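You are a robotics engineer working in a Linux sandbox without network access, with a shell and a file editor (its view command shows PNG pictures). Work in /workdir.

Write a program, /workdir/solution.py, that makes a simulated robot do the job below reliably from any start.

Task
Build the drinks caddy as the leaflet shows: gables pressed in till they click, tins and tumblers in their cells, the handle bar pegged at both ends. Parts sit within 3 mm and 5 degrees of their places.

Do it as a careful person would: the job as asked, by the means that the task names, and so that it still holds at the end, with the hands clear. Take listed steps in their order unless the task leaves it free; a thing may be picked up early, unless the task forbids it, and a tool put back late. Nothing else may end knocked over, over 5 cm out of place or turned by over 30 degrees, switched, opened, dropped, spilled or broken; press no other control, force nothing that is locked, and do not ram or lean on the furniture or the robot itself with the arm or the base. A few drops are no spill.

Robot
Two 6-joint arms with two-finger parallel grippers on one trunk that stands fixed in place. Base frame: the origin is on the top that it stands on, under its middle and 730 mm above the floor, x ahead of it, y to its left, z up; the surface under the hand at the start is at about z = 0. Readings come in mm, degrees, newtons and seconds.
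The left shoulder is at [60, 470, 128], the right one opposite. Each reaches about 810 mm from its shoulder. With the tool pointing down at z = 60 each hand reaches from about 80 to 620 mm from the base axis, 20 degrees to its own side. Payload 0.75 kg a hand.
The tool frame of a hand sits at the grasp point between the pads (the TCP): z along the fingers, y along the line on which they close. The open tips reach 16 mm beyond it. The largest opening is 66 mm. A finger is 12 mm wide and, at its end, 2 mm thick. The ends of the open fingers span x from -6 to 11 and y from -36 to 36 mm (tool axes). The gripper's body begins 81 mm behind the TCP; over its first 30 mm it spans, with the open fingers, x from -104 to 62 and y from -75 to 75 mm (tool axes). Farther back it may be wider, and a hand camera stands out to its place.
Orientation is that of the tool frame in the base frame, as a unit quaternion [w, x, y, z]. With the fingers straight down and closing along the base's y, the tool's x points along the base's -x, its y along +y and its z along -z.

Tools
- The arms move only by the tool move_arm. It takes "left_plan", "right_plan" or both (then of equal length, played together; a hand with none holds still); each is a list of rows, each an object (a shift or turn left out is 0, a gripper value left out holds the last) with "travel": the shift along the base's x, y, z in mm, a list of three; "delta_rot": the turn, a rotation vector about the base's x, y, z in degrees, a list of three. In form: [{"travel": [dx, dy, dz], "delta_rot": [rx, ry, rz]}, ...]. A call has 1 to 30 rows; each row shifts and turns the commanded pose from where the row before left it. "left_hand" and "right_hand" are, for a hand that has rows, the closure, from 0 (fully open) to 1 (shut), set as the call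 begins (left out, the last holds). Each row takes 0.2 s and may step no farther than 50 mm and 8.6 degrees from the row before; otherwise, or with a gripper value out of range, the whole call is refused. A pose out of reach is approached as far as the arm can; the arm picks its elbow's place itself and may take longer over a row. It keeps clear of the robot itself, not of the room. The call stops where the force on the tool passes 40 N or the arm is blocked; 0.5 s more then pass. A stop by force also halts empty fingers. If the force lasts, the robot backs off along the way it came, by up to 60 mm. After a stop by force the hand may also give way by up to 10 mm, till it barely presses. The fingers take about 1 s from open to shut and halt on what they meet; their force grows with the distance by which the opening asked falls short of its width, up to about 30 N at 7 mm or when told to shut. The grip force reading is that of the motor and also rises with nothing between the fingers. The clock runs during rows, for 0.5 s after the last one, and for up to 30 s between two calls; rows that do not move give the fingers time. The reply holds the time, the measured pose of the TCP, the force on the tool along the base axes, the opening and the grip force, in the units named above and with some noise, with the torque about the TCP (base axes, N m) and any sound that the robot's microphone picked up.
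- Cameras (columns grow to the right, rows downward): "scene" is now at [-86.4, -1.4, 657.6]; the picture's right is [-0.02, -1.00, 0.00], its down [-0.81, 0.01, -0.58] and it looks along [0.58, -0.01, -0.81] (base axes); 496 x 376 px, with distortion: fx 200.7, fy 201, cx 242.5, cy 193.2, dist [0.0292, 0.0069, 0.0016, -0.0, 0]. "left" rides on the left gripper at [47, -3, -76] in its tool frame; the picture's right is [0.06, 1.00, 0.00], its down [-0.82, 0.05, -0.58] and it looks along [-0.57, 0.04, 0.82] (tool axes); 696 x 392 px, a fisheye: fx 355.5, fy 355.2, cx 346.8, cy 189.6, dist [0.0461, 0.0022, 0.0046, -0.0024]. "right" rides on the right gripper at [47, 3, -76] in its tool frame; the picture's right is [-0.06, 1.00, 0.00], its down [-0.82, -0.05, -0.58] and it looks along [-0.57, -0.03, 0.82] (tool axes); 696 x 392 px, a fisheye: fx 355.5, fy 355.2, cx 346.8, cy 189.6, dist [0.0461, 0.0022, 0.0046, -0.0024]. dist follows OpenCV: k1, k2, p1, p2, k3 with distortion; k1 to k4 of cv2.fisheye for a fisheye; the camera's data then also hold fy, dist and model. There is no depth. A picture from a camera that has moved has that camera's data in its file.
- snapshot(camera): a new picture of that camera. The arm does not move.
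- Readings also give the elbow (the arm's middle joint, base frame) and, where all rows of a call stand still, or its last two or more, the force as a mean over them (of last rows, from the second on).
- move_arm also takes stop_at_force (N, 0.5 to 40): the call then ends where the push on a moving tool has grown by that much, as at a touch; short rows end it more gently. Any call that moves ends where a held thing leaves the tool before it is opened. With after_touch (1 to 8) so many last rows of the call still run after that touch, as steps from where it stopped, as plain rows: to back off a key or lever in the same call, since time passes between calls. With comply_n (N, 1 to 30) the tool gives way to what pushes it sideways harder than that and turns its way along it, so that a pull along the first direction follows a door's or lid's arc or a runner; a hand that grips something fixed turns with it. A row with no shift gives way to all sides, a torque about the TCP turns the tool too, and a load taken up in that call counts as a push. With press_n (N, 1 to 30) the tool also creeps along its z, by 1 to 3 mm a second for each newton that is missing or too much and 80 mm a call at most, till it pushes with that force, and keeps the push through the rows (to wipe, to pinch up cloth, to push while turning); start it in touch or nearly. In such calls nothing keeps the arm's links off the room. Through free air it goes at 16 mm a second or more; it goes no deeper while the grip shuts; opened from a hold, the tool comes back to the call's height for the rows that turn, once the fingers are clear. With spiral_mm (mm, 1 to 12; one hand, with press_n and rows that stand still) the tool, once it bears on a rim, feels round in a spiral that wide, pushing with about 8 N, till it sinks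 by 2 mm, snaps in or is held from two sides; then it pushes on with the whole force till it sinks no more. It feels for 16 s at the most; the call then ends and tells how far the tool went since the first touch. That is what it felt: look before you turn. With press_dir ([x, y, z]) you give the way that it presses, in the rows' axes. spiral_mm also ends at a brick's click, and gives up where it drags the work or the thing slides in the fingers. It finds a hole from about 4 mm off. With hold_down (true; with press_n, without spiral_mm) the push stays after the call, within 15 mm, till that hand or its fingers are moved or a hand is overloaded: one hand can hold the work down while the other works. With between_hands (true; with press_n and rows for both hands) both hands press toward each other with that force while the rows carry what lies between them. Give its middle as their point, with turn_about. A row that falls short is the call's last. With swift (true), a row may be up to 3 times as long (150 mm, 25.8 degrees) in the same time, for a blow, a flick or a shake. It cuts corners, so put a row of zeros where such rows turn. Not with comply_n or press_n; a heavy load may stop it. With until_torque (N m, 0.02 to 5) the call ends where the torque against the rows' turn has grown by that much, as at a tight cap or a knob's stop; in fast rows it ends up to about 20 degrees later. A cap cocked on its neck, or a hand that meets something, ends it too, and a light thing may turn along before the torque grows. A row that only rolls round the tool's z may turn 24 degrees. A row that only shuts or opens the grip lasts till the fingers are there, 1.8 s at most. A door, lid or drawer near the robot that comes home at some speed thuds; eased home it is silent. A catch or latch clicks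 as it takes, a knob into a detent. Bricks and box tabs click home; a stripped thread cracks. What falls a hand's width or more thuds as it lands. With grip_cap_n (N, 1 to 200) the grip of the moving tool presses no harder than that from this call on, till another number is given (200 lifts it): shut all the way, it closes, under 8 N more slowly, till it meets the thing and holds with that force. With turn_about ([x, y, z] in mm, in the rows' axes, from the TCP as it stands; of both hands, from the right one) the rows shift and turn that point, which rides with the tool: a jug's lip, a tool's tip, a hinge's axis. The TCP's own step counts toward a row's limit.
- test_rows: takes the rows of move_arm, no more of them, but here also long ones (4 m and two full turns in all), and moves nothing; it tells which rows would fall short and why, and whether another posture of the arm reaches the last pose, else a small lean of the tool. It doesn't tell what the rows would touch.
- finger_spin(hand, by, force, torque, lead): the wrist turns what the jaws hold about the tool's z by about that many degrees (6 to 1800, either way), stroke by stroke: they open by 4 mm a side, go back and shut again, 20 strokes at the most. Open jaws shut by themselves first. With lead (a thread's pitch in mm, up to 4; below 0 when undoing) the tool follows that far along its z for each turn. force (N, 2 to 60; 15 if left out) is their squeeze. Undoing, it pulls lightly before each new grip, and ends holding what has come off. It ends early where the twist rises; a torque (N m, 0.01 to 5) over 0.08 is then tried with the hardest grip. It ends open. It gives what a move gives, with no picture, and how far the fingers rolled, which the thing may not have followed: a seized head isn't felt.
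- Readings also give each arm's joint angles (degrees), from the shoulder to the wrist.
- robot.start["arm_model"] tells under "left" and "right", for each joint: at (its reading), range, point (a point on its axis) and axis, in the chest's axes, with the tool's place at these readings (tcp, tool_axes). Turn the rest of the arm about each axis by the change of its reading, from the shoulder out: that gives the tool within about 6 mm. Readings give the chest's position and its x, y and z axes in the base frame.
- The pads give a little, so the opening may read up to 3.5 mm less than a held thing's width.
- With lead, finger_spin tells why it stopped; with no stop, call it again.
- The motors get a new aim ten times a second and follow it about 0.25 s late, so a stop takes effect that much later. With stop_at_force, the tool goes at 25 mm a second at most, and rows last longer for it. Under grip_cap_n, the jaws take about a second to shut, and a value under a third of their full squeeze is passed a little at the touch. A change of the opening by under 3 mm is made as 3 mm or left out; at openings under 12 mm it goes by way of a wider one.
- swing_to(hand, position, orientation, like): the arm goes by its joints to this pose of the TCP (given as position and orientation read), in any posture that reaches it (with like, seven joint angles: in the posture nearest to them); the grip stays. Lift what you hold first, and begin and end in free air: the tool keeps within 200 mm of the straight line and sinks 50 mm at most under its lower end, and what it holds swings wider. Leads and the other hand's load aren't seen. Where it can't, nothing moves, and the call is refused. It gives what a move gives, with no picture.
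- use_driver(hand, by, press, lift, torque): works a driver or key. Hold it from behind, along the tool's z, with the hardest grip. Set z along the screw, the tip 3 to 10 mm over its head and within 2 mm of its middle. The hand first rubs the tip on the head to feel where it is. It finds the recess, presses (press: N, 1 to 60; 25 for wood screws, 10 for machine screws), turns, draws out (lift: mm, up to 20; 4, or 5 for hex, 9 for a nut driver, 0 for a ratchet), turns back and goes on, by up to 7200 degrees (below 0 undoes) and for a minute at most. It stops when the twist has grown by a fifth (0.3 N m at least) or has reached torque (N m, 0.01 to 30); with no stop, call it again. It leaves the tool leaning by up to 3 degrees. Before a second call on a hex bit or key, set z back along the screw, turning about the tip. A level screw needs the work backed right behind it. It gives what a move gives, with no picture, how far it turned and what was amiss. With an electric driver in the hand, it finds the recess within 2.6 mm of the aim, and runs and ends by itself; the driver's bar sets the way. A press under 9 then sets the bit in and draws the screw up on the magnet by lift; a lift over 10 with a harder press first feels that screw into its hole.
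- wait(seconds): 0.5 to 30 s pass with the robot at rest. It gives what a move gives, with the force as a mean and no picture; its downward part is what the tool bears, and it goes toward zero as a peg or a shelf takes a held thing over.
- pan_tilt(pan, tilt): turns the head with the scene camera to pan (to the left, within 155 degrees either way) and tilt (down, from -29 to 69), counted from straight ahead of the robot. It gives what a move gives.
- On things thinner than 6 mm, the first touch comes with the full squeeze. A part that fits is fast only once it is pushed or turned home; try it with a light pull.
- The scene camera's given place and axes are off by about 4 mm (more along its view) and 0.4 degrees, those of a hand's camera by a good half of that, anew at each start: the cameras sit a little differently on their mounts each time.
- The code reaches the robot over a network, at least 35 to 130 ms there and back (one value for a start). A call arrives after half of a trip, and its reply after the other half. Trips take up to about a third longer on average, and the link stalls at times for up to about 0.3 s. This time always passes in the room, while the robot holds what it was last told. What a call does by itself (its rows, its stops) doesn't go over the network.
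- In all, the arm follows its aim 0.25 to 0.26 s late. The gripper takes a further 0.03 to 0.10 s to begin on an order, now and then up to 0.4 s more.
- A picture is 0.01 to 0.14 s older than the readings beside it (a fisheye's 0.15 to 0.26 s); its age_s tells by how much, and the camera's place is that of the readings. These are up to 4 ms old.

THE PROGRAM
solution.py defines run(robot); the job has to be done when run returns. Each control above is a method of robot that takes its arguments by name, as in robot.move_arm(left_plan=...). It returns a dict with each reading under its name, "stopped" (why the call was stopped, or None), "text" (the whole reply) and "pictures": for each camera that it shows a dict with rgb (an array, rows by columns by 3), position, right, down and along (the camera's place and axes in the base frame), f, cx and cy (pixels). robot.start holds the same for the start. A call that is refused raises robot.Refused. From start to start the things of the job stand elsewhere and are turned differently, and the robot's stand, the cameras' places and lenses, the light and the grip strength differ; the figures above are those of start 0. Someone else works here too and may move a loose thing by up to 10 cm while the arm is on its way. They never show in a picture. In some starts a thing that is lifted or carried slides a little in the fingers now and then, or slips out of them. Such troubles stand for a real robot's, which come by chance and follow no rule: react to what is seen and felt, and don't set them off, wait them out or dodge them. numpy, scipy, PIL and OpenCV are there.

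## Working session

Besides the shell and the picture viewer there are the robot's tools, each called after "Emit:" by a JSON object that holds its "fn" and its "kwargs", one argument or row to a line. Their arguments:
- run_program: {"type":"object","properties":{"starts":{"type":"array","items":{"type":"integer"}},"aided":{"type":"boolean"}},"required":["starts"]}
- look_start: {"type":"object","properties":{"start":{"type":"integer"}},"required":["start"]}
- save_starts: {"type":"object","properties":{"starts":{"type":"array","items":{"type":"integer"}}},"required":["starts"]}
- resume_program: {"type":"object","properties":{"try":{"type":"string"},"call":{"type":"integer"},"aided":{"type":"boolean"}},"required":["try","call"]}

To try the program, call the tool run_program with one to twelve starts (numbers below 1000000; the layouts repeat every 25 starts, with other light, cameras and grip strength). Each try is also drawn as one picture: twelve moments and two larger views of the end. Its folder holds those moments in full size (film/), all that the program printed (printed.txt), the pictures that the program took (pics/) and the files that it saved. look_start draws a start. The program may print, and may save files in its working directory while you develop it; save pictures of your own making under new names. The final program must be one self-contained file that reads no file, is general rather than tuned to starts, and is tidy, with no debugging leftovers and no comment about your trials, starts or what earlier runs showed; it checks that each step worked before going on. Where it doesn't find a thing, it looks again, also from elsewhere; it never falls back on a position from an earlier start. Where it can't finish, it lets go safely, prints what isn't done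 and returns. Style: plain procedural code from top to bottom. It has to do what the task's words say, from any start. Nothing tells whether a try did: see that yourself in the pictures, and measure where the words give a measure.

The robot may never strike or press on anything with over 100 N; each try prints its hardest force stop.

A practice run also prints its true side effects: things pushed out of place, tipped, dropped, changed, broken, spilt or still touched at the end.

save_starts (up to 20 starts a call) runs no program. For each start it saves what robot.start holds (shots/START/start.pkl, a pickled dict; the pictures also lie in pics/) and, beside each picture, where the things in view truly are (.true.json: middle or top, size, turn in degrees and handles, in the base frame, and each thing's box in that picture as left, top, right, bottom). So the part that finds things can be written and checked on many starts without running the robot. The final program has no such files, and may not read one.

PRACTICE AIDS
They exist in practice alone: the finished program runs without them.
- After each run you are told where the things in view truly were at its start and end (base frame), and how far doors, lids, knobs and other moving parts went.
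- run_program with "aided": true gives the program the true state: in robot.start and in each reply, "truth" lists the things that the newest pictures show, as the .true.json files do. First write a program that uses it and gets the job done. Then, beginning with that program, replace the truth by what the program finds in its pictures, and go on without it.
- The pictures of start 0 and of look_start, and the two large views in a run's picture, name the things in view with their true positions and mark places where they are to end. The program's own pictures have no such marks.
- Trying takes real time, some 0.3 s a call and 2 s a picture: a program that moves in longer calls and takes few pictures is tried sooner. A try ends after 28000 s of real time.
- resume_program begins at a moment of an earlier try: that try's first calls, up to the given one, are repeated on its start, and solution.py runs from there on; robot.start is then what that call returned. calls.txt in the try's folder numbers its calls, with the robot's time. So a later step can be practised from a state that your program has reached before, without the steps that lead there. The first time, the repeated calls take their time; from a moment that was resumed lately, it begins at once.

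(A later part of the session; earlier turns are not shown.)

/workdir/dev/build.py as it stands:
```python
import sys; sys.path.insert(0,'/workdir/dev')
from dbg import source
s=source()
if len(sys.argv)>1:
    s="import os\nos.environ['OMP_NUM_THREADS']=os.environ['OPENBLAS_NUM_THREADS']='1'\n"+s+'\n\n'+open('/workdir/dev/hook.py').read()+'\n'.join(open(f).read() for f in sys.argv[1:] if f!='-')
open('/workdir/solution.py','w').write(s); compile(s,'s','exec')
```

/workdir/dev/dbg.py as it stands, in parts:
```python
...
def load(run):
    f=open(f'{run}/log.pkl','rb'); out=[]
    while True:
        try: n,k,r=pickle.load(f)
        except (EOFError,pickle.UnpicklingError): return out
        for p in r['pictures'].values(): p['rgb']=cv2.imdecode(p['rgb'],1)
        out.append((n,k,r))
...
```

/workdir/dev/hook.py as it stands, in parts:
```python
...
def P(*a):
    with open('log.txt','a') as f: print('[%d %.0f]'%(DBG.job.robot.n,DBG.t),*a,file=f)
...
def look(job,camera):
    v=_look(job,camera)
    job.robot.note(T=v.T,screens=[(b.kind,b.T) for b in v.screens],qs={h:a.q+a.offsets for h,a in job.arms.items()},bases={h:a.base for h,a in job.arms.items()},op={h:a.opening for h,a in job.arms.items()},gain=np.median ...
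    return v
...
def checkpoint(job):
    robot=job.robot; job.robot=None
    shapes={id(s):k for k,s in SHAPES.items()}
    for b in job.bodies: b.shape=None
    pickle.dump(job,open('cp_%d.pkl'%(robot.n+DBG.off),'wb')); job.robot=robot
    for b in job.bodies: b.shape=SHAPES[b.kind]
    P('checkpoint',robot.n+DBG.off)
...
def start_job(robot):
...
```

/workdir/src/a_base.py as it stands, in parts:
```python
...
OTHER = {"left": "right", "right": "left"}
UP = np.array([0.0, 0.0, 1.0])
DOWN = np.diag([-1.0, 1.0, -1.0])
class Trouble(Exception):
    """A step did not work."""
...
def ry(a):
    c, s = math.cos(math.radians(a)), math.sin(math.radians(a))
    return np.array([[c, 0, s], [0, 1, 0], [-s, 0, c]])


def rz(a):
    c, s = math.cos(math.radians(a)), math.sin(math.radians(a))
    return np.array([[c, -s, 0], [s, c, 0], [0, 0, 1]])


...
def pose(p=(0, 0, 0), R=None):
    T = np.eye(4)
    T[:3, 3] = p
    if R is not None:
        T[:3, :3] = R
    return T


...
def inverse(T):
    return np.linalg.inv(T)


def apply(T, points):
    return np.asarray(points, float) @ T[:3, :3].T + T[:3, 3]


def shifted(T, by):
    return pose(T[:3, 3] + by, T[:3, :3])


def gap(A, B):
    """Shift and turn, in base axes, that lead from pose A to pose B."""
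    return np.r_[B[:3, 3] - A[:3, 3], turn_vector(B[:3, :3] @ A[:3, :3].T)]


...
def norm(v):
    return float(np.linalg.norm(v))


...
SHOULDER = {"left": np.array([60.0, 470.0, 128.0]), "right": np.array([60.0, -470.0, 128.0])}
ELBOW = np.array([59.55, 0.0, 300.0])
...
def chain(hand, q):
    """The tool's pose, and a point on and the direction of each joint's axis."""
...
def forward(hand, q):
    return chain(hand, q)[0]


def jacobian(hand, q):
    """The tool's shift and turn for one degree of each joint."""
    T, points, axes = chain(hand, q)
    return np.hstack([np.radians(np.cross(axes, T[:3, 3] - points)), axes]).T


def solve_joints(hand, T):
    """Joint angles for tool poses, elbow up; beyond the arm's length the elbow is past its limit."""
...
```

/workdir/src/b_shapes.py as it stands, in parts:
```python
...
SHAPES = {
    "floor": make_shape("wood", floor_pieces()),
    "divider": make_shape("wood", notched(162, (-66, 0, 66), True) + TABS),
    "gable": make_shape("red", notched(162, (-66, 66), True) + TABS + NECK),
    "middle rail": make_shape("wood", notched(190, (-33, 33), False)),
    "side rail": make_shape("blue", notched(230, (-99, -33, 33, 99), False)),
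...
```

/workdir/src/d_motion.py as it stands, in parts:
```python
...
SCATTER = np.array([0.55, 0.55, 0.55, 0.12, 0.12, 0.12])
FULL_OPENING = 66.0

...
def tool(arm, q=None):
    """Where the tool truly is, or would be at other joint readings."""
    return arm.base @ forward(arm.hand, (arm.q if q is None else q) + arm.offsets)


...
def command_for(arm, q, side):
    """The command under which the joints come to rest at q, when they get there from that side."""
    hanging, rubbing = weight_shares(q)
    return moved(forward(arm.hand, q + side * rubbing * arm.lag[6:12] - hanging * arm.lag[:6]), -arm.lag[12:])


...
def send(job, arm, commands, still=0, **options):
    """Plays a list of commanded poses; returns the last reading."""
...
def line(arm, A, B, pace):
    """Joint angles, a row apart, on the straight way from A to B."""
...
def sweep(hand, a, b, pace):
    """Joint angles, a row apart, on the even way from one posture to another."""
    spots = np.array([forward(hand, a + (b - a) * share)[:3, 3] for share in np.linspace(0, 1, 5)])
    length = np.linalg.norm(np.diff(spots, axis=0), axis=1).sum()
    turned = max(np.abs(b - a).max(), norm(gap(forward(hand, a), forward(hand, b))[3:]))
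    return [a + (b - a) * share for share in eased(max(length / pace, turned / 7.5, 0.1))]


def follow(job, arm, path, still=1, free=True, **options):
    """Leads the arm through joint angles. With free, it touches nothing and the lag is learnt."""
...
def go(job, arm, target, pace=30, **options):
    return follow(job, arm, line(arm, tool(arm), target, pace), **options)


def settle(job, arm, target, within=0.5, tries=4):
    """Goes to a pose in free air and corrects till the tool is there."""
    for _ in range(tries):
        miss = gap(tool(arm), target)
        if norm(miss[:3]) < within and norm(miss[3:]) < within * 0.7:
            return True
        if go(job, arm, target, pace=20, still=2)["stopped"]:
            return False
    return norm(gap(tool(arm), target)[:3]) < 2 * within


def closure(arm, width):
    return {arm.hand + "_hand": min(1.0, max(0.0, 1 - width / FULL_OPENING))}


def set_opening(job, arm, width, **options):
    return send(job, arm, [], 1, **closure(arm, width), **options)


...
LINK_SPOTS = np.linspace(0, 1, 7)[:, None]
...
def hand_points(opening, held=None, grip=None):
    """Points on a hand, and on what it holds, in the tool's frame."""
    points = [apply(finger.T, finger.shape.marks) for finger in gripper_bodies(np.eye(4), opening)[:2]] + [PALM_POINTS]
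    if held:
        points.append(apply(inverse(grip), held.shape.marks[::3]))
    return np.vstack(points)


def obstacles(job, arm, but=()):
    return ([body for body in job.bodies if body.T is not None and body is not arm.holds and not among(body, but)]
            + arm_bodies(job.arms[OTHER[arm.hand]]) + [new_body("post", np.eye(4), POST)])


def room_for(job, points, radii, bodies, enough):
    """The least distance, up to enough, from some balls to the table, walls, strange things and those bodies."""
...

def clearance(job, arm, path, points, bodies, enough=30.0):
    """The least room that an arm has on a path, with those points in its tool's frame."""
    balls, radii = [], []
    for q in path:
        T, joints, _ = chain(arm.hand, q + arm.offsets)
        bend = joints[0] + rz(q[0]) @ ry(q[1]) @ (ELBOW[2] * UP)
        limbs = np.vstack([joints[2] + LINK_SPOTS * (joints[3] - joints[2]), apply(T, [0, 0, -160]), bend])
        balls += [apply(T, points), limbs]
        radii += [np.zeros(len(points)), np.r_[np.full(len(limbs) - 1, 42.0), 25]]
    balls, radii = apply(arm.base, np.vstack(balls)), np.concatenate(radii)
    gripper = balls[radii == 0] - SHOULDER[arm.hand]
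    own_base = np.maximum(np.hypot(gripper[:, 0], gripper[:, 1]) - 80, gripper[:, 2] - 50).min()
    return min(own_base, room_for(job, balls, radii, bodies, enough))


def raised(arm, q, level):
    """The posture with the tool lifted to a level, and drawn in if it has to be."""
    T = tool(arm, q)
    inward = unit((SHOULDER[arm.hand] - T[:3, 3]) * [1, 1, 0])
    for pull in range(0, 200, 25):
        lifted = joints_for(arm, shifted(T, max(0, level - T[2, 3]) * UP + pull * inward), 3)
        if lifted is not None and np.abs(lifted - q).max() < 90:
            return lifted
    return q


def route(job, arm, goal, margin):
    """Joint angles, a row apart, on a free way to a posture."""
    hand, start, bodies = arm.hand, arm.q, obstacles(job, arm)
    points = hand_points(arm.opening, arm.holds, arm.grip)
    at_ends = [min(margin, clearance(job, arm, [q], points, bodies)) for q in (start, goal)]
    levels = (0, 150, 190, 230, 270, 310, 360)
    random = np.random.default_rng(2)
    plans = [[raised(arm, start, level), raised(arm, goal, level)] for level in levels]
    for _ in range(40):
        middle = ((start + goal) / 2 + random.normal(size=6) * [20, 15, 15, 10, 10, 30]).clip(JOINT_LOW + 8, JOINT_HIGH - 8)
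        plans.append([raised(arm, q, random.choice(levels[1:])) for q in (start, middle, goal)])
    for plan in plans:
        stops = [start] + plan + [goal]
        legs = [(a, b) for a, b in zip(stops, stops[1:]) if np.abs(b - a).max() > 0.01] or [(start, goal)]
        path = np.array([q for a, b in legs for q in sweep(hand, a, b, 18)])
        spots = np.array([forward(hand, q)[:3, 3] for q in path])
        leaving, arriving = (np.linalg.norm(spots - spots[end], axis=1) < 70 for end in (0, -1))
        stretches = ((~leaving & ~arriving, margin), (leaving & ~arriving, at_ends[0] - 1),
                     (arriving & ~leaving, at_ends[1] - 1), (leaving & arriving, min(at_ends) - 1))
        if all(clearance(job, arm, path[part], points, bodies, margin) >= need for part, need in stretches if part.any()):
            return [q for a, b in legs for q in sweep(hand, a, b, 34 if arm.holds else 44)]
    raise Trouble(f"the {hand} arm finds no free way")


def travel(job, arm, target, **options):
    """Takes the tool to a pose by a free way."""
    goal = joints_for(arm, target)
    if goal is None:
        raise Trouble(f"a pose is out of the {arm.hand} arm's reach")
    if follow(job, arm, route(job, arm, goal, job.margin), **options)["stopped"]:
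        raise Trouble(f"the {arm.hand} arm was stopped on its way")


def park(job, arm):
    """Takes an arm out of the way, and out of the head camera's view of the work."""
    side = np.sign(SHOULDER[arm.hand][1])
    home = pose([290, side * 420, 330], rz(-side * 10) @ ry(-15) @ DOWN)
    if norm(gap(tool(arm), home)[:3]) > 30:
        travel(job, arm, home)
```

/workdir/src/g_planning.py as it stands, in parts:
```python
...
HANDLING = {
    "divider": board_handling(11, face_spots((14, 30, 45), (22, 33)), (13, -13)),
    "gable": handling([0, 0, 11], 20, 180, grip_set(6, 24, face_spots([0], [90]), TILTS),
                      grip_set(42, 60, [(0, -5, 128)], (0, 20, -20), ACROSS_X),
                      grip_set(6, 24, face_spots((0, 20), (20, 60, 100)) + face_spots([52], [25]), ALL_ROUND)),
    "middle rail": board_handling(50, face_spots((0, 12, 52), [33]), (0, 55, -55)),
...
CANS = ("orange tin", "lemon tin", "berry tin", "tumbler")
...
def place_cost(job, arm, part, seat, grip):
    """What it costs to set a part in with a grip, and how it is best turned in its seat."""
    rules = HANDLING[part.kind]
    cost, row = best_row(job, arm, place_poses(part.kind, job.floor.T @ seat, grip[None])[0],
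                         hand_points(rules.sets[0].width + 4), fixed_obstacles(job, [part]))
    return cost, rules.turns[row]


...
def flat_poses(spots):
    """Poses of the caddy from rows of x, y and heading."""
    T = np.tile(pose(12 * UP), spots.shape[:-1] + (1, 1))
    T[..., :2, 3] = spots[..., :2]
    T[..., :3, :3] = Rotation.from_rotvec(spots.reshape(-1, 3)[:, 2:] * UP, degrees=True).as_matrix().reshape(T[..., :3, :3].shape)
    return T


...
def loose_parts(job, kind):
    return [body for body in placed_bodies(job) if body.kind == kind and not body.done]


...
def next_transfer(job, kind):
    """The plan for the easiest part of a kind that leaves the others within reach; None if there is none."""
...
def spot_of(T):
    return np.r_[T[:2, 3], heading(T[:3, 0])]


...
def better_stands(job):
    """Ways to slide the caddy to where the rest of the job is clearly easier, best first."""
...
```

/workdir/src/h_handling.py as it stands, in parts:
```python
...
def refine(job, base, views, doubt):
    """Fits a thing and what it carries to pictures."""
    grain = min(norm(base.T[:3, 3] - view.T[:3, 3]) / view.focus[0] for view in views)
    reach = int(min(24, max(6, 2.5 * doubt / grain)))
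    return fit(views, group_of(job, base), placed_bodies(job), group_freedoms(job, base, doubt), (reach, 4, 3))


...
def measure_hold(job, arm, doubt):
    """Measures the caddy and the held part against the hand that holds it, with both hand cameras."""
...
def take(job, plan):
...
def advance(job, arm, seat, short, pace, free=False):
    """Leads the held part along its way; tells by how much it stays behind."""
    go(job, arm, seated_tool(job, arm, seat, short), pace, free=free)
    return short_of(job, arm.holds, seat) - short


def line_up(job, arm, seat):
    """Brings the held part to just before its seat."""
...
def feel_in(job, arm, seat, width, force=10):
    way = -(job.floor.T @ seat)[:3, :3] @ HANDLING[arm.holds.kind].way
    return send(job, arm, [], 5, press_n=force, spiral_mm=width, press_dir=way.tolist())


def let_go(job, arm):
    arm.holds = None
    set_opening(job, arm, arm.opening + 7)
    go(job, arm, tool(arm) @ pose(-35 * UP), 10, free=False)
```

Emit:
{"fn": "resume_program", "kwargs": {
  "try": "016_start5",
  "call": 72
}}

```text
start 5: the program ran to its end; ended at 279 s after 70 calls; force stops 0; side effects: caddy spine is still touched; picture: runs/017_start5/film.png
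truly, at the start (base frame, mm): caddy floor middle [263.0, 2.0, 6.0], turned 1.0 degrees; divider middle [165.0, 247.0, 41.0], turned -66.0 degrees; side rail middle [210.0, -261.0, 35.0], turned -97.0 degrees; handle peg middle [352.0, -249.0, 40.0], turned 83.0 degrees; divider middle [184.0, 206.0, 41.0], turned -66.0 degrees; side rail middle [254.0, -267.0, 35.0], turned -97.0 degrees; handle peg middle [305.0, -403.0, 26.0], turned 176.0 degrees; middle rail middle [299.0, -272.0, 35.0], turned -97.0 degrees; handle bar middle [418.0, -42.0, 8.0], turned -95.0 degrees; orange powder tin middle [330.0, 212.0, 44.0], turned -76.0 degrees; steel tumbler middle [491.0, -187.0, 42.0], turned 90.0 degrees; lemon powder tin middle [407.0, 221.0, 44.0], turned -96.0 degrees; steel tumbler middle [496.0, -278.0, 42.0], turned -127.0 degrees; berry powder tin middle [407.0, 324.0, 44.0], turned -31.0 degrees; steel tumbler middle [461.0, -449.0, 42.0], turned -74.0 degrees; gable middle [128.0, 329.0, 89.0], turned -66.0 degrees
truly, at the end (base frame, mm): caddy floor middle [247.0, -3.0, 6.0], turned 36.0 degrees; divider middle [220.0, -23.0, 32.0], turned 37.0 degrees; side rail middle [210.0, -261.0, 35.0], turned -97.0 degrees; handle peg middle [352.0, -249.0, 40.0], turned 83.0 degrees; divider middle [273.0, 16.0, 32.0], turned 37.0 degrees; side rail middle [254.0, -267.0, 35.0], turned -97.0 degrees; handle peg middle [305.0, -403.0, 26.0], turned 176.0 degrees; middle rail middle [298.0, -273.0, 79.0], turned -97.0 degrees; handle bar middle [418.0, -42.0, 8.0], turned -95.0 degrees; orange powder tin middle [330.0, 212.0, 44.0], turned -76.0 degrees; steel tumbler middle [491.0, -187.0, 42.0], turned 90.0 degrees; lemon powder tin middle [407.0, 221.0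, 44.0], turned -96.0 degrees; steel tumbler middle [496.0, -278.0, 42.0], turned -127.0 degrees; berry powder tin middle [407.0, 324.0, 44.0], turned -31.0 degrees; steel tumbler middle [461.0, -449.0, 42.0], turned -74.0 degrees; gable middle [326.0, 56.0, 81.0], turned 37.0 degrees
```

```bash
cd /workdir && cut -c1-220 runs/017_start5/log.txt | tail -n +10; python - <<'E'
import sys; sys.path.insert(0,'dev')
from dbg import *
for n,k,r in load('runs/017_start5'):
    if 'press_n' in k:
        t=r['text']; print({a:b for a,b in k.items() if 'plan' not in a},t[t.index('head pan'):], [x for x in r if not x.startswith(('left_','right_'))])
E
```

```text
[25 204] fit 5 measure_hold floor 0.88 divider 0.65 divider 0.71 maxerr 0.9
[25 204] seen [-0.48 -0.46  0.07  0.13  0.03 -0.01]
[28 207] fit 6 refine floor 0.87 divider 0.43 divider 0.68 maxerr 0.4
[28 207] after [-0.38 -0.43  0.07 -0.06  0.07 -0.06] [244.54   1.07  37.57]
[28 207] checkpoint 100
[28 207] plan gable left 23.424632950156685
[30 211] fit 7 refine plate rack 0.47 gable 0.62 gable 0.71 maxerr 1.1
[33 217] fit 8 refine plate rack 0.42 gable 0.62 gable 0.86 maxerr 0.3
[39 227] grip [ 0.02  0.   -0.79  0.    0.05  0.  ] 4.9
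[44 239] fit 9 measure_hold floor 0.95 divider 0.61 divider 0.83 gable 0.79 maxerr 1.1
[47 241] fit 10 measure_hold floor 0.82 divider 0.60 divider 0.82 gable 0.77 maxerr 0.6
[49 243] in hand [ 0.32 -0.14  0.32 -0.9  -0.08 -0.09] rel [ 0.91 -0.52 14.01 -0.05 -0.09 -0.2 ] [0.4 0.7 2. ]
[50 245] at 4 [ 3.61 -0.27 10.07  0.17 -0.95 -0.17] [ 0.5 -2.1 13.8]
[51 256] STOP stopped in row 5 (left hand): it sank and bears again, or is held from two sides; the commanded pose is now the measured one
[51 256] spiral [10.42  3.38 -1.52 -0.19 -2.16 -0.31] [-1.4  2.2  1.3]
[52 257] at end [ 0.66  1.29 -1.68 -0.09 -0.07  0.09] [ 1.2 -1.3 -4.6]
[54 257] fit 11 measure_hold floor 0.87 divider 0.59 divider 0.84 gable 0.73 maxerr 1.5
[54 257] seen [-0.03  0.74  0.7  -0.33  0.6  -0.33]
[55 260] press [19.31  0.29 -2.89 -0.27 -5.37 -0.54] [-5.1  9.5 26.6] ['right_force', 'right_mean force', 'right_ft_torque', 'right_grip_width', 'right_gripper_force', 'right_joint angles', 'right_elbow', "left joints al
[57 260] fit 12 measure_hold floor 0.88 divider 0.61 divider 0.87 gable 0.21 maxerr 3.2
[57 260] seen [10.05  1.19 -3.94 -0.04 -4.13  0.62]
[60 263] fit 13 refine floor 0.70 divider 0.53 divider 0.25 gable 0.55 maxerr 0.7
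[60 263] after [10.03  1.03 -3.83  0.23 -4.11  0.72] [247.87  -3.82  37.38]
[60 263] checkpoint 132
[60 263] no plan gable
[60 263] plan middle rail right 15.238014086561867
[62 266] fit 14 refine rail rack 0.41 middle rail 0.91 side rail 0.83 side rail 0.73 maxerr 0.6
[64 269] fit 15 refine rail rack 0.47 middle rail 0.91 side rail 0.73 side rail 0.70 maxerr 1.6
[70 279] grip [-0.84  0.   -0.04  0.    0.02  0.  ] 4.9
[70 279] Traceback (most recent call last):
  File "solution.py", line 1675, in run
    seat=plan.seat@place_cost(job,arm,part,plan.seat,arm.grip)[1]; line_up(job,arm,seat); P('in hand',gap(g0,arm.grip),'rel',rel(job,part,seat),arm.force)
                                                                   ~~~~~~~^^^^^^^^^^^^^^
  File "solution.py", line 1567, in line_up
    reach(job, arm, seated_tool(job, arm, seat, rules.entry + rules.hover), still=2)
    ~~~~~^^^^^^^^^^^^^^^^^^^^^^^^^^^^^^^^^^^^^^^^^^^^^^^^^^^^^^^^^^^^^^^^^^^^^^^^^^^
  File "solution.py", line 1468, in reach
    make_way(job, arm, [target])
    ~~~~~~~~^^^^^^^^^^^^^^^^^^^^
  File "solution.py", line 1463, in make_way
    park(job, other)
    ~~~~^^^^^^^^^^^^
  File "solution.py", line 922, in park
    travel(job, arm, home)
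    ~~~~~~^^^^^^^^^^^^^^^^
  File "solution.py", line 913, in travel
    if follow(job, arm, route(job, arm, goal, job.margin), **options)["stopped"]:
                        ~~~~~^^^^^^^^^^^^^^^^^^^^^^^^^^^^
  File "solution.py", line 905, in route
    raise Trouble(f"the {hand} arm finds no free way")
<run_path>.Trouble: the left arm finds no free way

{'press_n': 10, 'spiral_mm': 3, 'press_dir': [-0.001593770845583997, 0.001826567228347267, -0.9999970615360732]} head pan, tilt: [0.0, 57.9]
stopped in row 5 (left hand): it sank and bears again, or is held from two sides; the commanded pose is now the measured one ['stopped', 'text', 't', "left joints allow a turn about the tool's z of", 'the left tool went since the first touch', 'chest position', 'chest axes', 'head pan, tilt', 'stopped in row 5 (left hand)', 'pictures']
{'press_n': 30, 'press_dir': [0, 0, -1]} head pan, tilt: [0.0, 57.9] ['stopped', 'text', 't', "left joints allow a turn about the tool's z of", 'chest position', 'chest axes', 'head pan, tilt', 'pictures']
```

```bash
cd /workdir && cat > dev/x3.py <<'E'
def run(robot):
    job=start_job(robot); rng=np.random.default_rng(0); out=[]
    arm=job.arms['right']; set_opening(job,arm,0)
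    for az,tilt in ((90,0),(90,-30),(0,-30),(150,30)):
        T=pose([250,-120,60],rz(az)@ry(tilt)@DOWN)
        try: travel(job,arm,shifted(T,60*UP),still=2)
        except Trouble: continue
        go(job,arm,T,10); tip=apply(T,[3,0,16.2])[2]-3*abs(math.sin(math.radians(tilt)))
        go(job,arm,shifted(T,-(tip-3)*UP),6); q0=arm.q; side=arm.side.copy(); c0=solve_joints('right',arm.command); J=np.degrees(jacobian('right',q0)[:3])/1000
        for f in ([0,0,-6],[0,0,-12],[0,0,-18],[4,0,-18],[-4,0,-18],[0,4,-18],[0,-4,-18],[0,0,-24],[0,0,-5]):
            dq=J.T@np.array(f)/np.array([1.4,1.4,1.4,.35,.35,.35]); a=solve_joints('right',arm.command)
            r=send(job,arm,[forward('right',a+(c0+dq-a)*(i+1)/4) for i in range(4)],still=3)
            if r['stopped']: break
            tau=J.T@np.array(r['right_mean force'])+jacobian('right',q0)[3:].T@np.array(r['right_ft_torque'])
            out.append((c0+dq-c0-(arm.q-q0),tau)); P(f,r['right_mean force'],gap(forward('right',q0),forward('right',arm.q)),out[-1][0],tau)
        go(job,arm,shifted(T,40*UP),10,free=False)
    pickle.dump(out,open('id.pkl','wb'))
    E=np.array([o[0] for o in out]); Tq=np.array([o[1] for o in out])
    for j in range(6): P(j,np.polyfit(Tq[:,j],E[:,j],1),np.corrcoef(Tq[:,j],E[:,j])[0,1])
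E
sed -i 's/\[250,-120,60\]/[420,60,60]/; s/(90,0),(90,-30),(0,-30),(150,30)/(50,-15),(50,-35),(0,-30),(110,-30)/' dev/x3.py; sed -i "s/\[420,60,60\]/[400,-130,60]/" dev/x3.py
python dev/build.py dev/x3.py; echo /workdir/runs/015_start5/cp_44.pkl > dev/resume.txt; python - <<'E'
import pickle,numpy as np
from types import SimpleNamespace
j=pickle.load(open('/workdir/runs/015_start5/cp_44.pkl','rb'))
print([(b.kind,b.T[:2,3].round()) for b in j.bodies if b.T is not None])
E
sed -i "s/\[400,-130,60\]/[130,-170,60]/; s/(50,-15),(50,-35),(0,-30),(110,-30)/(80,0),(80,-30),(130,-30),(170,-25)/" dev/x3.py;  sed -i "s/\[130,-170,60\]/[200,-125,60]/" dev/x3.py; python dev/build.py dev/x3.py
```

```text
[('floor', array([263.,   2.])), ('plate rack', array([160., 269.])), ('rail rack', array([ 303., -270.])), ('divider', array([190., 209.])), ('divider', array([170., 249.])), ('gable', array([150., 290.])), ('gable', array([131., 330.])), ('middle rail', array([ 303., -270.])), ('side rail', array([ 258., -265.])), ('side rail', array([ 214., -259.])), ('bar', array([425., -38.])), ('orange tin', array([335., 215.])), ('lemon tin', array([412., 223.])), ('berry tin', array([414., 328.])), ('tumbler', array([ 467., -448.])), ('tumbler', array([ 500., -276.])), ('tumbler', array([ 496., -184.]))]
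```

```bash
cd /workdir && sed -i "s/\[200,-125,60\]/[263,2,70]/; s/-(tip-3)\*UP/-(tip-14)*UP/; s/(80,0),(80,-30),(130,-30),(170,-25)/(70,0),(70,-30),(10,-30),(120,-30)/" dev/x3.py; python dev/build.py dev/x3.py
```

```text
(no output)
```

Emit:
{"fn": "resume_program", "kwargs": {
  "try": "015_start5",
  "call": 44
}}

```text
start 5: the program ran to its end; ended at 170 s after 25 calls; force stops 4, the hardest at 47 N; side effects: none; picture: runs/018_start5/film.png
truly, at the start (base frame, mm): caddy floor middle [263.0, 2.0, 6.0], turned 1.0 degrees; divider middle [165.0, 247.0, 41.0], turned -66.0 degrees; side rail middle [210.0, -261.0, 35.0], turned -97.0 degrees; handle peg middle [352.0, -249.0, 40.0], turned 83.0 degrees; divider middle [184.0, 206.0, 41.0], turned -66.0 degrees; side rail middle [254.0, -267.0, 35.0], turned -97.0 degrees; handle peg middle [305.0, -403.0, 26.0], turned 176.0 degrees; middle rail middle [299.0, -272.0, 35.0], turned -97.0 degrees; handle bar middle [418.0, -42.0, 8.0], turned -95.0 degrees; orange powder tin middle [330.0, 212.0, 44.0], turned -76.0 degrees; steel tumbler middle [491.0, -187.0, 42.0], turned 90.0 degrees; lemon powder tin middle [407.0, 221.0, 44.0], turned -96.0 degrees; steel tumbler middle [496.0, -278.0, 42.0], turned -127.0 degrees; berry powder tin middle [407.0, 324.0, 44.0], turned -31.0 degrees; steel tumbler middle [461.0, -449.0, 42.0], turned -74.0 degrees; gable middle [128.0, 329.0, 89.0], turned -66.0 degrees
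truly, at the end (base frame, mm): caddy floor middle [263.0, 2.0, 6.0], turned 1.0 degrees; divider middle [165.0, 247.0, 41.0], turned -66.0 degrees; side rail middle [210.0, -261.0, 35.0], turned -97.0 degrees; handle peg middle [352.0, -249.0, 40.0], turned 83.0 degrees; divider middle [184.0, 206.0, 41.0], turned -66.0 degrees; side rail middle [254.0, -267.0, 35.0], turned -97.0 degrees; handle peg middle [305.0, -403.0, 26.0], turned 176.0 degrees; middle rail middle [299.0, -272.0, 35.0], turned -97.0 degrees; handle bar middle [418.0, -42.0, 8.0], turned -95.0 degrees; orange powder tin middle [330.0, 212.0, 44.0], turned -76.0 degrees; steel tumbler middle [491.0, -187.0, 42.0], turned 90.0 degrees; lemon powder tin middle [407.0, 221.0, 44.0], turned -96.0 degrees; steel tumbler middle [496.0, -278.0, 42.0], turned -127.0 degrees; berry powder tin middle [407.0, 324.0, 44.0], turned -31.0 degrees; steel tumbler middle [461.0, -449.0, 42.0], turned -74.0 degrees; gable middle [128.0, 329.0, 89.0], turned -66.0 degrees
```

```bash
cd /workdir && cut -c1-220 runs/018_start5/log.txt
```

```text
[5 120] [0, 0, -6] [0.56, 0.0, 20.26] [-0.26 -0.5  -1.62 -0.09  0.15  0.02] [0.04 2.11 1.07 0.05 0.11 0.08] [ -0.28 -10.74  -6.09  -0.32  -0.31   0.02]
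[6 122] STOP stopped in row 6 (right hand): the force on the tool passed its limit at 42 N (the readings are from after the stop); the commanded pose is now the me
[11 134] [0, 0, -6] [5.26, 10.84, 22.2] [-0.19 -0.38 -0.81 -0.12 -0.07  0.12] [-0.02  2.16  1.4   0.08  1.74  0.02] [ -0.38 -12.58 -11.78   0.1   -4.28   0.05]
[12 136] STOP stopped in row 5 (right hand): the force on the tool passed its limit at 47 N (the readings are from after the stop); the commanded pose is now the me
[17 149] [0, 0, -6] [-0.45, 5.07, 26.07] [-0.36 -0.11 -1.13 -0.12 -0.1   0.34] [-0.05  2.14  1.09  1.68  0.27  0.08] [  1.06 -13.54  -9.21  -2.28  -0.79   0.04]
[18 150] STOP stopped in row 4 (right hand): the force on the tool passed its limit at 40 N (the readings are from after the stop); the commanded pose is now the me
[23 165] [0, 0, -6] [5.89, 7.63, 22.64] [-0.16  0.05 -0.14  0.28  0.13  0.19] [ 0.1   2.15  1.17 -1.7   0.28  0.63] [ -1.12 -12.3   -9.85   1.94  -1.96  -0.06]
[24 167] STOP stopped in row 5 (right hand): the force on the tool passed its limit at 42 N (the readings are from after the stop); the commanded pose is now the me
[25 170] 0 [-0.06  0.  ] -0.8641164829905829
[25 170] 1 [-0.01  1.97] -0.7643416453643489
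[25 170] 2 [-0.05  0.69] -0.8401999515691466
[25 170] 3 [-0.79 -0.08] -0.9928541249078895
[25 170] 4 [-0.41 -0.15] -0.945930811690279
[25 170] 5 [-5.73  0.28] -0.9873128581920625
```

```bash
cd /workdir && sed -i "s/\[1.4,1.4,1.4,.35,.35,.35\]/[4,4,4,2,2,2]/; s/\[0,0,-24\],\[0,0,-5\]/[0,0,-24],[0,0,-30],[0,0,-12]/" dev/x3.py; python dev/build.py dev/x3.py
```

```text
(no output)
```

Emit:
{"fn": "resume_program", "kwargs": {
  "try": "015_start5",
  "call": 44
}}

```text
start 5: the program ran to its end; ended at 227 s after 54 calls; force stops 3, the hardest at 42 N; side effects: none; picture: runs/019_start5/film.png
truly, at the start (base frame, mm): caddy floor middle [263.0, 2.0, 6.0], turned 1.0 degrees; divider middle [165.0, 247.0, 41.0], turned -66.0 degrees; side rail middle [210.0, -261.0, 35.0], turned -97.0 degrees; handle peg middle [352.0, -249.0, 40.0], turned 83.0 degrees; divider middle [184.0, 206.0, 41.0], turned -66.0 degrees; side rail middle [254.0, -267.0, 35.0], turned -97.0 degrees; handle peg middle [305.0, -403.0, 26.0], turned 176.0 degrees; middle rail middle [299.0, -272.0, 35.0], turned -97.0 degrees; handle bar middle [418.0, -42.0, 8.0], turned -95.0 degrees; orange powder tin middle [330.0, 212.0, 44.0], turned -76.0 degrees; steel tumbler middle [491.0, -187.0, 42.0], turned 90.0 degrees; lemon powder tin middle [407.0, 221.0, 44.0], turned -96.0 degrees; steel tumbler middle [496.0, -278.0, 42.0], turned -127.0 degrees; berry powder tin middle [407.0, 324.0, 44.0], turned -31.0 degrees; steel tumbler middle [461.0, -449.0, 42.0], turned -74.0 degrees; gable middle [128.0, 329.0, 89.0], turned -66.0 degrees
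truly, at the end (base frame, mm): caddy floor middle [263.0, 2.0, 6.0], turned 1.0 degrees; divider middle [165.0, 247.0, 41.0], turned -66.0 degrees; side rail middle [210.0, -261.0, 35.0], turned -97.0 degrees; handle peg middle [352.0, -249.0, 40.0], turned 83.0 degrees; divider middle [184.0, 206.0, 41.0], turned -66.0 degrees; side rail middle [254.0, -267.0, 35.0], turned -97.0 degrees; handle peg middle [305.0, -403.0, 26.0], turned 176.0 degrees; middle rail middle [299.0, -272.0, 35.0], turned -97.0 degrees; handle bar middle [418.0, -42.0, 8.0], turned -95.0 degrees; orange powder tin middle [330.0, 212.0, 44.0], turned -76.0 degrees; steel tumbler middle [491.0, -187.0, 42.0], turned 90.0 degrees; lemon powder tin middle [407.0, 221.0, 44.0], turned -96.0 degrees; steel tumbler middle [496.0, -278.0, 42.0], turned -127.0 degrees; berry powder tin middle [407.0, 324.0, 44.0], turned -31.0 degrees; steel tumbler middle [461.0, -449.0, 42.0], turned -74.0 degrees; gable middle [128.0, 329.0, 89.0], turned -66.0 degrees
```

```bash
cd /workdir && cut -c1-190 runs/019_start5/log.txt
```

```text
[5 120] [0, 0, -6] [2.26, 5.59, 14.38] [-0.18 -0.49 -1.04 -0.19 -0.03  0.03] [-0.04  0.69  0.36  0.13 -0.02 -0.04] [ 0.02 -7.75 -5.61 -0.05 -0.94  0.05]
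[6 122] [0, 0, -12] [2.02, 4.38, 19.22] [-0.13 -0.35 -1.03 -0.11 -0.04  0.03] [-0.03  1.49  0.74  0.13  0.08 -0.03] [ -0.07 -10.22  -6.72  -0.24  -0.79   0.  ]
[7 124] [0, 0, -18] [2.17, 4.03, 24.6] [-0.27 -0.41 -1.02 -0.04 -0.02  0.02] [-0.02  2.32  1.06  0.11  0.17 -0.02] [ -0.19 -13.35  -8.55  -0.3   -1.13   0.  ]
[8 126] [4, 0, -18] [-4.61, -5.6, 18.92] [-0.31 -0.43 -1.03 -0.03  0.04 -0.  ] [-0.47  2.28  0.95 -0.31  0.01  0.  ] [ 0.97 -9.3  -3.53  0.38  1.15  0.07]
[9 128] [-4, 0, -18] [5.55, 5.87, 23.71] [-0.25 -0.42 -1.02 -0.06 -0.06  0.04] [ 0.44  2.36  1.18  0.51  0.31 -0.04] [ -1.47 -12.85  -8.85  -0.63  -1.38   0.05]
[10 130] [0, 4, -18] [2.21, 1.13, 25.81] [-0.27 -0.41 -1.02 -0.07 -0.07  0.08] [ 0.16  2.23  0.79  0.31 -0.2  -0.01] [ -0.89 -13.08  -7.47  -0.38   0.04   0.06]
[11 132] [0, -4, -18] [4.03, 11.06, 25.45] [-0.21 -0.39 -1.   -0.01  0.03  0.08] [-0.2   2.42  1.33 -0.09  0.56  0.09] [  0.34 -14.11 -10.55  -0.11  -2.18   0.01]
[12 134] [0, 0, -24] [3.14, 7.1, 30.34] [-0.29 -0.44 -1.01 -0.    0.01  0.09] [-0.01  3.12  1.44  0.09  0.22  0.08] [ -0.07 -16.14 -10.65  -0.15  -1.28   0.03]
[13 135] STOP stopped in row 5 (right hand): the force on the tool passed its limit at 40 N (the readings are from after the stop); the commanded pose is now the me
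[18 148] [0, 0, -6] [2.47, 5.36, 14.59] [-0.07  0.34 -0.15  0.4  -0.08  0.36] [ 0.09  0.82  0.24 -0.76  0.92  1.05] [-0.1  -7.81 -6.75 -0.04 -2.17 -0.04]
[19 150] [0, 0, -12] [4.09, 8.53, 17.19] [-0.16  0.53 -0.08  0.48 -0.19  0.24] [ 0.01  1.61  0.69 -0.38  1.38  0.55] [-0.27 -9.71 -9.09  0.05 -3.25  0.04]
[20 152] [0, 0, -18] [2.62, 5.97, 20.15] [-0.11  0.43 -0.09  0.53 -0.04  0.02] [ 0.04  2.39  1.19 -0.49  1.67  0.41] [ -0.08 -11.53  -9.67  -0.01  -3.62  -0.02]
[21 153] [4, 0, -18] [0.57, 7.23, 25.53] [-0.16  0.33 -0.2   0.55  0.03  0.08] [-0.39  2.36  1.03 -0.94  1.53  0.74] [  1.18 -13.64 -10.93   0.26  -3.5    0.01]
[22 155] [-4, 0, -18] [7.19, 10.03, 26.43] [-0.21  0.43 -0.18  0.55 -0.16  0.13] [ 0.49  2.45  1.25 -0.22  1.94  0.43] [ -1.43 -14.65 -13.08  -0.22  -4.55  -0.03]
[23 157] [0, 4, -18] [3.49, 4.03, 21.91] [-0.21  0.44 -0.09  0.54 -0.21  0.1 ] [ 0.18  2.33  0.8  -0.13  1.48  0.23] [ -0.9  -11.86  -9.32  -0.05  -3.11   0.05]
[24 159] [0, -4, -18] [5.59, 14.36, 24.37] [-0.22  0.24 -0.15  0.61 -0.14 -0.  ] [-0.2   2.54  1.36 -0.36  2.2   0.21] [  0.13 -13.93 -13.57   0.21  -4.93   0.1 ]
[25 161] [0, 0, -24] [3.76, 9.2, 27.67] [-0.34  0.16 -0.18  0.62 -0.06  0.23] [ 0.08  3.23  1.54 -0.86  2.16  0.96] [  0.03 -15.57 -13.25   0.08  -4.77   0.01]
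[26 163] STOP stopped in row 6 (right hand): the force on the tool passed its limit at 40 N (the readings are from after the stop); the commanded pose is now the me
[31 176] [0, 0, -6] [-0.84, 3.1, 12.71] [-0.1   0.15 -0.01 -0.22 -0.37  0.5 ] [-0.12  0.77  0.32  0.71  0.09  0.14] [ 0.92 -6.6  -4.6  -1.04 -0.48 -0.  ]
[32 178] [0, 0, -12] [-0.5, 7.93, 19.44] [-0.25  0.13 -0.11 -0.19 -0.44  0.65] [-0.14  1.58  0.63  1.11  0.25  0.1 ] [  1.65 -10.45  -8.12  -1.64  -1.41   0.07]
[33 180] [0, 0, -18] [0.14, 8.62, 23.7] [-0.35  0.23 -0.04 -0.12 -0.66  0.68] [-0.23  2.36  0.98  1.69  0.32 -0.2 ] [  1.48 -12.74  -9.7   -2.04  -1.58   0.1 ]
[34 182] [4, 0, -18] [-3.35, 4.11, 24.93] [-0.37  0.25 -0.15 -0.14 -0.72  0.72] [-0.73  2.33  0.89  1.52  0.4  -0.24] [  2.33 -12.97  -8.53  -1.62  -0.92   0.08]
[35 184] [-4, 0, -18] [2.43, 2.48, 24.55] [-0.38  0.26 -0.05 -0.2  -0.69  0.83] [ 0.25  2.38  1.03  1.98  0.27 -0.05] [ -0.6  -12.95  -8.49  -2.39  -0.67   0.04]
[36 186] [0, 4, -18] [-0.76, 1.7, 24.98] [-0.28  0.32 -0.11 -0.24 -0.62  0.86] [ 0.    2.25  0.72  1.56 -0.07  0.11] [  0.51 -12.68  -7.81  -2.02  -0.14   0.05]
[37 188] [0, -4, -18] [-0.13, 6.26, 22.71] [-0.29  0.09 -0.06 -0.23 -0.62  0.78] [-0.4   2.45  1.3   1.66  0.69  0.01] [  1.46 -12.48  -9.11  -2.09  -1.64   0.05]
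[38 190] [0, 0, -24] [-0.71, 5.17, 29.72] [-0.34  0.15 -0.13 -0.14 -0.66  0.67] [-0.23  3.12  1.43  1.95  0.33 -0.2 ] [  1.3  -15.77 -10.68  -2.32  -1.26   0.18]
[39 192] [0, 0, -30] [0.63, 6.99, 35.05] [-0.42  0.27 -0.12 -0.17 -0.74  0.77] [-0.26  3.88  1.87  2.32  0.34 -0.2 ] [  1.   -18.66 -12.92  -2.99  -1.56   0.19]
[40 194] [0, 0, -12] [-2.13, -2.99, 18.98] [-0.34  0.24 -0.05 -0.3  -0.78  0.95] [-0.26  1.58  0.51  1.56  0.3   0.03] [ 0.58 -9.62 -4.91 -1.33  0.18 -0.01]
[45 209] [0, 0, -6] [0.69, -0.16, 13.14] [-0.05  0.38 -0.16  0.37  0.11  0.08] [ 0.09  0.75  0.3  -0.76  0.24  0.61] [-0.31 -6.68 -4.04  0.79 -0.27 -0.06]
[46 211] [0, 0, -12] [3.61, 2.63, 20.87] [-0.08  0.34 -0.16  0.4   0.15  0.02] [ 0.1   1.52  0.71 -1.05  0.31  0.62] [ -1.03 -10.71  -7.39   1.39  -0.87  -0.02]
[47 213] [0, 0, -18] [4.28, 4.29, 26.6] [-0.15  0.38 -0.2   0.44  0.19 -0.06] [ 0.1   2.29  1.11 -1.34  0.42  0.6 ] [ -0.99 -13.82  -9.73   1.9   -1.28  -0.06]
[48 215] [4, 0, -18] [1.45, 2.93, 29.42] [-0.15  0.41 -0.28  0.47  0.22 -0.23] [-0.37  2.26  0.86 -1.58  0.22  0.51] [  0.12 -14.86  -9.59   2.21  -0.58  -0.04]
[49 217] [-4, 0, -18] [8.5, 5.78, 26.37] [-0.15  0.36 -0.11  0.62  0.32 -0.24] [ 0.64  2.41  1.11 -1.49  0.89  0.74] [ -2.78 -14.09 -10.85   1.69  -2.2    0.01]
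[50 219] [0, 4, -18] [0.78, -2.43, 23.72] [-0.16  0.31 -0.14  0.57  0.39 -0.36] [ 0.37  2.26  0.66 -1.46  0.31  0.61] [ -0.93 -11.92  -6.7    1.38  -0.27   0.02]
[51 221] [0, -4, -18] [4.54, 8.17, 26.32] [-0.13  0.39 -0.14  0.64  0.31 -0.29] [-0.04  2.45  1.18 -1.9   0.88  0.72] [ -0.4  -14.08 -10.82   2.39  -1.84  -0.01]
[52 223] [0, 0, -24] [6.13, 8.33, 31.36] [-0.17  0.35 -0.15  0.68  0.4  -0.39] [ 0.19  3.14  1.3  -2.03  0.71  0.74] [ -1.06 -16.7  -12.64   2.48  -2.16  -0.08]
[53 224] STOP stopped in row 5 (right hand): the force on the tool passed its limit at 42 N (the readings are from after the stop); the commanded pose is now the me
[54 227] 0 [-0.24 -0.02] -0.89956144696521
[54 227] 1 [-0.24 -0.8 ] -0.9390574453584111
[54 227] 2 [-0.12 -0.1 ] -0.8187407578037369
[54 227] 3 [-0.82 -0.12] -0.9735697470142447
[54 227] 4 [-0.43 -0.07] -0.9438496551697114
[54 227] 5 [-4.07  0.38] -0.6748349399068396
```

```bash
cd /workdir && export OMP_NUM_THREADS=1 && cat >> dev/ov.py <<'E'
def cp(f):
    j=pickle.load(open('/workdir/runs/'+f+'.pkl','rb'))
    for b in j.bodies: b.shape=SHAPES[b.kind]
    return j
E
python - <<'E'
exec(open('/workdir/dev/ov.py').read())
j=cp('017_start5/cp_132'); a=j.arms['left']; pts=hand_points(a.opening); B=obstacles(j,a)
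print(a.q,tool(a)[:3,3],a.opening,clearance(j,a,[a.q],pts,B))
for lv in (0,150,190,230,270,310):
    q=raised(a,a.q,lv); print(lv,q,tool(a,q)[:3,3],[round(clearance(j,a,[x],pts,B),1) for x in sweep('left',a.q,q,18)])
E
tail -5 runs/011_start13/printed.txt; tail -5 runs/011_start13/log.txt | cut -c1-300
```

```text
[-59.37  11.94 112.51   8.57  29.01 -11.46] [307.    83.84  63.76] 11.9 1.4461139778571805
0 [-59.37  11.94 112.51   8.57  29.01 -11.46] [307.    83.84  63.76] [np.float64(1.4)]
150 [-59.46   4.85 103.93   6.72  44.62  -9.21] [307.    83.84 150.  ] [np.float64(1.4), np.float64(1.4), np.float64(1.4), np.float64(1.5), np.float64(2.0), np.float64(2.3), np.float64(2.5)]
190 [-59.5    3.    98.39   6.28  51.99  -8.55] [307.    83.84 190.  ] [np.float64(1.4), np.float64(1.4), np.float64(1.3), np.float64(1.3), np.float64(1.2), np.float64(1.4), np.float64(1.6), np.float64(12.0), np.float64(21.1), np.float64(23.3)]
230 [-59.55   2.1   91.81   5.97  59.45  -8.01] [307.    83.84 230.  ] [np.float64(1.4), np.float64(1.4), np.float64(1.3), np.float64(1.2), np.float64(1.3), np.float64(1.4), np.float64(1.6), np.float64(14.8), np.float64(28.6), 30.0, 30.0, 30.0]
270 [-59.59   2.2   84.05   5.76  67.11  -7.53] [307.    83.84 270.  ] [np.float64(1.4), np.float64(1.4), np.float64(1.4), np.float64(1.4), np.float64(1.5), np.float64(1.6), np.float64(1.8), np.float64(14.2), 30.0, 30.0, 30.0, 30.0, 30.0, 30.0]
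310 [-59.63   3.4   74.81   5.62  75.13  -7.08] [307.    83.84 310.  ] [np.float64(1.5), np.float64(1.6), np.float64(1.6), np.float64(1.7), np.float64(1.8), np.float64(1.9), np.float64(2.2), np.float64(13.5), np.float64(25.8), 30.0, 30.0, 30.0, 30.0, 30.0, 30.0, 30.0]
    if follow(job, arm, route(job, arm, goal, job.margin), **options)["stopped"]:
                        ~~~~~^^^^^^^^^^^^^^^^^^^^^^^^^^^^
  File "solution.py", line 906, in route
    raise Trouble(f"the {hand} arm finds no free way")
<run_path>.Trouble: the right arm finds no free way
[22 47] fit 7 sight_floor floor 0.95 maxerr 0.0
[24 50] fit 8 sight_floor floor 0.92 maxerr 0.0
[26 54] fit 9 sight_floor floor 0.98 maxerr 0.0
[29 62] fit 10 sight_fingertips finger 0.47 finger 0.48 maxerr 0.8
[29 62] fit 11 sight_floor floor 0.91 maxerr 0.4
```

```bash
cd /workdir && python - <<'E'
s=open('src/d_motion.py').read()
a=s.index('def clearance('); b=s.index('def raised(')
s=s[:a]+'''def clearance(job, arm, path, points, bodies, enough=30.0, margins=0.0):
    """The least room, beyond any margins, that an arm has on a path, with those points in its tool's frame."""
    balls = []
    for q in path:
        T, joints, _ = chain(arm.hand, q + arm.offsets)
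        bend = joints[0] + rz(q[0]) @ ry(q[1]) @ (ELBOW[2] * UP)
        balls.append(np.vstack([apply(T, points), joints[2] + LINK_SPOTS * (joints[3] - joints[2]), apply(T, [0, 0, -160]), bend]))
    balls = apply(arm.base, balls)
    radii = np.r_[np.zeros(len(points)), np.full(len(LINK_SPOTS) + 1, 42.0), 25] + np.broadcast_to(margins, len(path))[:, None]
    gripper = balls[:, :len(points)] - SHOULDER[arm.hand]
    own_base = np.maximum(np.hypot(gripper[..., 0], gripper[..., 1]) - 80, gripper[..., 2] - 50) - radii[:, :len(points)]
    return min(own_base.min(), room_for(job, balls.reshape(-1, 3), radii.ravel(), bodies, enough))


'''+s[b:]
a=s.index('    for plan in plans:\n        stops'); b=s.index('def travel(')
s=s[:a]+'''    for wanted, plan in itertools.product((margin, margin / 3), plans):
        stops = [start] + plan + [goal]
        legs = [(a, b) for a, b in zip(stops, stops[1:]) if np.abs(b - a).max() > 0.01] or [(start, goal)]
        path = [start] + [q for a, b in legs for q in sweep(hand, a, b, 18)]
        spots = np.array([forward(hand, q)[:3, 3] for q in path])
        needs = [room - 1 + 0.3 * np.maximum(0, np.linalg.norm(spots - spots[end], axis=1) - 70)
                 for room, end in zip(at_ends, (0, -1))]
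        if clearance(job, arm, path, points, bodies, 1, np.minimum(wanted, np.minimum(*needs))) >= 0:
            return [q for a, b in legs for q in sweep(hand, a, b, 34 if arm.holds else 44)]
    raise Trouble(f"the {hand} arm finds no free way")


'''+s[b:]
s=s.replace('''def closure(arm, width):''','''def bear_on(job, arm, force):
    """Pushes on what the tool touches, leading each joint by as much as it gives under that force."""
    give = COMPLIANCE * (np.degrees(jacobian(arm.hand, arm.q)[:3]).T @ force / 1000)
    start, end = solve_joints(arm.hand, np.array([arm.command, command_for(arm, arm.q + give, arm.side)]))
    return send(job, arm, [forward(arm.hand, start + (end - start) * share) for share in np.linspace(0.15, 1, 7)], still=3)


def closure(arm, width):''')
a=s.index('def settle('); b=s.index('def bear_on(')
s=s[:a]+s[b:]
s=s.replace('FULL_OPENING = 66.0','COMPLIANCE = np.array([0.24, 0.26, 0.2, 0.8, 0.55, 1.0])\nFULL_OPENING = 66.0')
open('src/d_motion.py','w').write(s)
E
cat > dev/x2.py <<'E'
def rel(job,part,seat): return gap(np.eye(4),inverse(job.floor.T@seat)@part.T)
def run(robot):
  job=start_job(robot)
  try:
    for kind in ('divider','divider','gable','gable','middle rail','side rail','side rail')+CANS+('tumbler','tumbler','bar'):
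        if not loose_parts(job,kind): continue
        plan=next_transfer(job,kind)
        if plan is None: P('no plan',kind); continue
        arm,part=plan.arm,plan.part; P('plan',kind,arm.hand,plan.cost)
        take(job,plan); P('grip',gap(plan.grip,arm.grip),arm.opening); g0=arm.grip
        seat=plan.seat@place_cost(job,arm,part,plan.seat,arm.grip)[1]; line_up(job,arm,seat); P('in hand',gap(g0,arm.grip),'rel',rel(job,part,seat),arm.force)
        e=HANDLING[kind].entry
        for d in ([5] if e<20 else [42,28,19,6] if 'rail' in kind else [42,20,5] if e<100 else [221,150,90,40,33,22,12,4]):
            lag=advance(job,arm,seat,d,3 if d>e-12 or d==22 else 6); P('at',d,rel(job,part,seat),arm.force)
            if (kind,d)==('bar',40) or (kind in CANS and d==5): measure_hold(job,arm,1.5); P('seen',rel(job,part,seat))
            if lag>3.5:
                r=feel_in(job,arm,seat,4); P('spiral',rel(job,part,seat),arm.force); break
        advance(job,arm,seat,-1.5 if kind!='bar' else 2.5,3); P('at end',rel(job,part,seat),arm.force)
        if kind=='gable':
            measure_hold(job,arm,1.5); P('seen',rel(job,part,seat))
            for f in (8,14,20,26,32):
                r=bear_on(job,arm,-f*UP); P('press',f,rel(job,part,seat),arm.force,r['text'].split('head pan')[1][20:])
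                if 'click' in r['text'] or r['stopped']: break
            bear_on(job,arm,0*UP)
        measure_hold(job,arm,1.5); P('seen',rel(job,part,seat))
        if sum(b.done for b in job.bodies)==0:
            part.done=True; part.seat=plan.seat; part.base=job.floor
            way=next(better_stands(job),None)
            if way is not None:
                park(job,job.arms[OTHER[arm.hand]])
                P('drag',spot_of(job.floor.T),way[-1]); rl=inverse(job.floor.T)@tool(arm); Ts=flat_poses(way); 
                path=[]; T=tool(arm)
                for F in Ts[[7,15]]: F=shifted(F,(job.floor.T[2,3]-12-2)*UP); path+=line(arm,T,F@rl,8); T=F@rl
                follow(job,arm,path,free=False,still=2); job.floor.T=tool(arm)@inverse(rl); P('dragged',spot_of(job.floor.T),job.floor.T[2,3],arm.force,arm.opening)
        part.done=True; part.seat=plan.seat; part.base=job.floor
        let_go(job,arm); r=refine(job,job.floor,[look(job,arm.hand)],3); P('after',rel(job,part,seat),spot_of(job.floor.T))
        checkpoint(job)
    for a in job.arms.values(): park(job,a)
  except Exception: P(traceback.format_exc()); checkpoint(job)
E
python dev/build.py dev/x2.py; echo /workdir/runs/017_start5/cp_100.pkl > dev/resume.txt
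```

```text
(no output)
```

Emit:
{"fn": "resume_program", "kwargs": {
  "try": "017_start5",
  "call": 100
}}

```text
start 5: the program ran to its end; ended at 750 s after 322 calls; force stops 0; side effects: none; picture: runs/020_start5/film.png
truly, at the start (base frame, mm): caddy floor middle [263.0, 2.0, 6.0], turned 1.0 degrees; divider middle [165.0, 247.0, 41.0], turned -66.0 degrees; side rail middle [210.0, -261.0, 35.0], turned -97.0 degrees; handle peg middle [352.0, -249.0, 40.0], turned 83.0 degrees; divider middle [184.0, 206.0, 41.0], turned -66.0 degrees; side rail middle [254.0, -267.0, 35.0], turned -97.0 degrees; handle peg middle [305.0, -403.0, 26.0], turned 176.0 degrees; middle rail middle [299.0, -272.0, 35.0], turned -97.0 degrees; handle bar middle [418.0, -42.0, 8.0], turned -95.0 degrees; orange powder tin middle [330.0, 212.0, 44.0], turned -76.0 degrees; steel tumbler middle [491.0, -187.0, 42.0], turned 90.0 degrees; lemon powder tin middle [407.0, 221.0, 44.0], turned -96.0 degrees; steel tumbler middle [496.0, -278.0, 42.0], turned -127.0 degrees; berry powder tin middle [407.0, 324.0, 44.0], turned -31.0 degrees; steel tumbler middle [461.0, -449.0, 42.0], turned -74.0 degrees; gable middle [128.0, 329.0, 89.0], turned -66.0 degrees
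truly, at the end (base frame, mm): caddy floor middle [246.0, 0.0, 6.0], turned 37.0 degrees; divider middle [219.0, -20.0, 32.0], turned 36.0 degrees; side rail middle [284.0, -53.0, 41.0], turned -143.0 degrees; handle peg middle [352.0, -249.0, 40.0], turned 83.0 degrees; divider middle [272.0, 20.0, 32.0], turned 36.0 degrees; side rail middle [206.0, 54.0, 40.0], turned 37.0 degrees; handle peg middle [305.0, -403.0, 26.0], turned 176.0 degrees; middle rail middle [246.0, 0.0, 37.0], turned 37.0 degrees; handle bar middle [418.0, -42.0, 8.0], turned -95.0 degrees; orange powder tin middle [172.0, -12.0, 56.0], turned 123.0 degrees; steel tumbler middle [318.0, 13.0, 54.0], turned 128.0 degrees; lemon powder tin middle [227.0, 26.0, 56.0], turned 122.0 degrees; steel tumbler middle [213.0, -66.0, 54.0], turned 25.0 degrees; berry powder tin middle [280.0, 67.0, 56.0], turned 74.0 degrees; steel tumbler middle [267.0, -26.0, 54.0], turned 40.0 degrees; gable middle [385.0, 107.0, 10.0], turned -143.0 degrees
```

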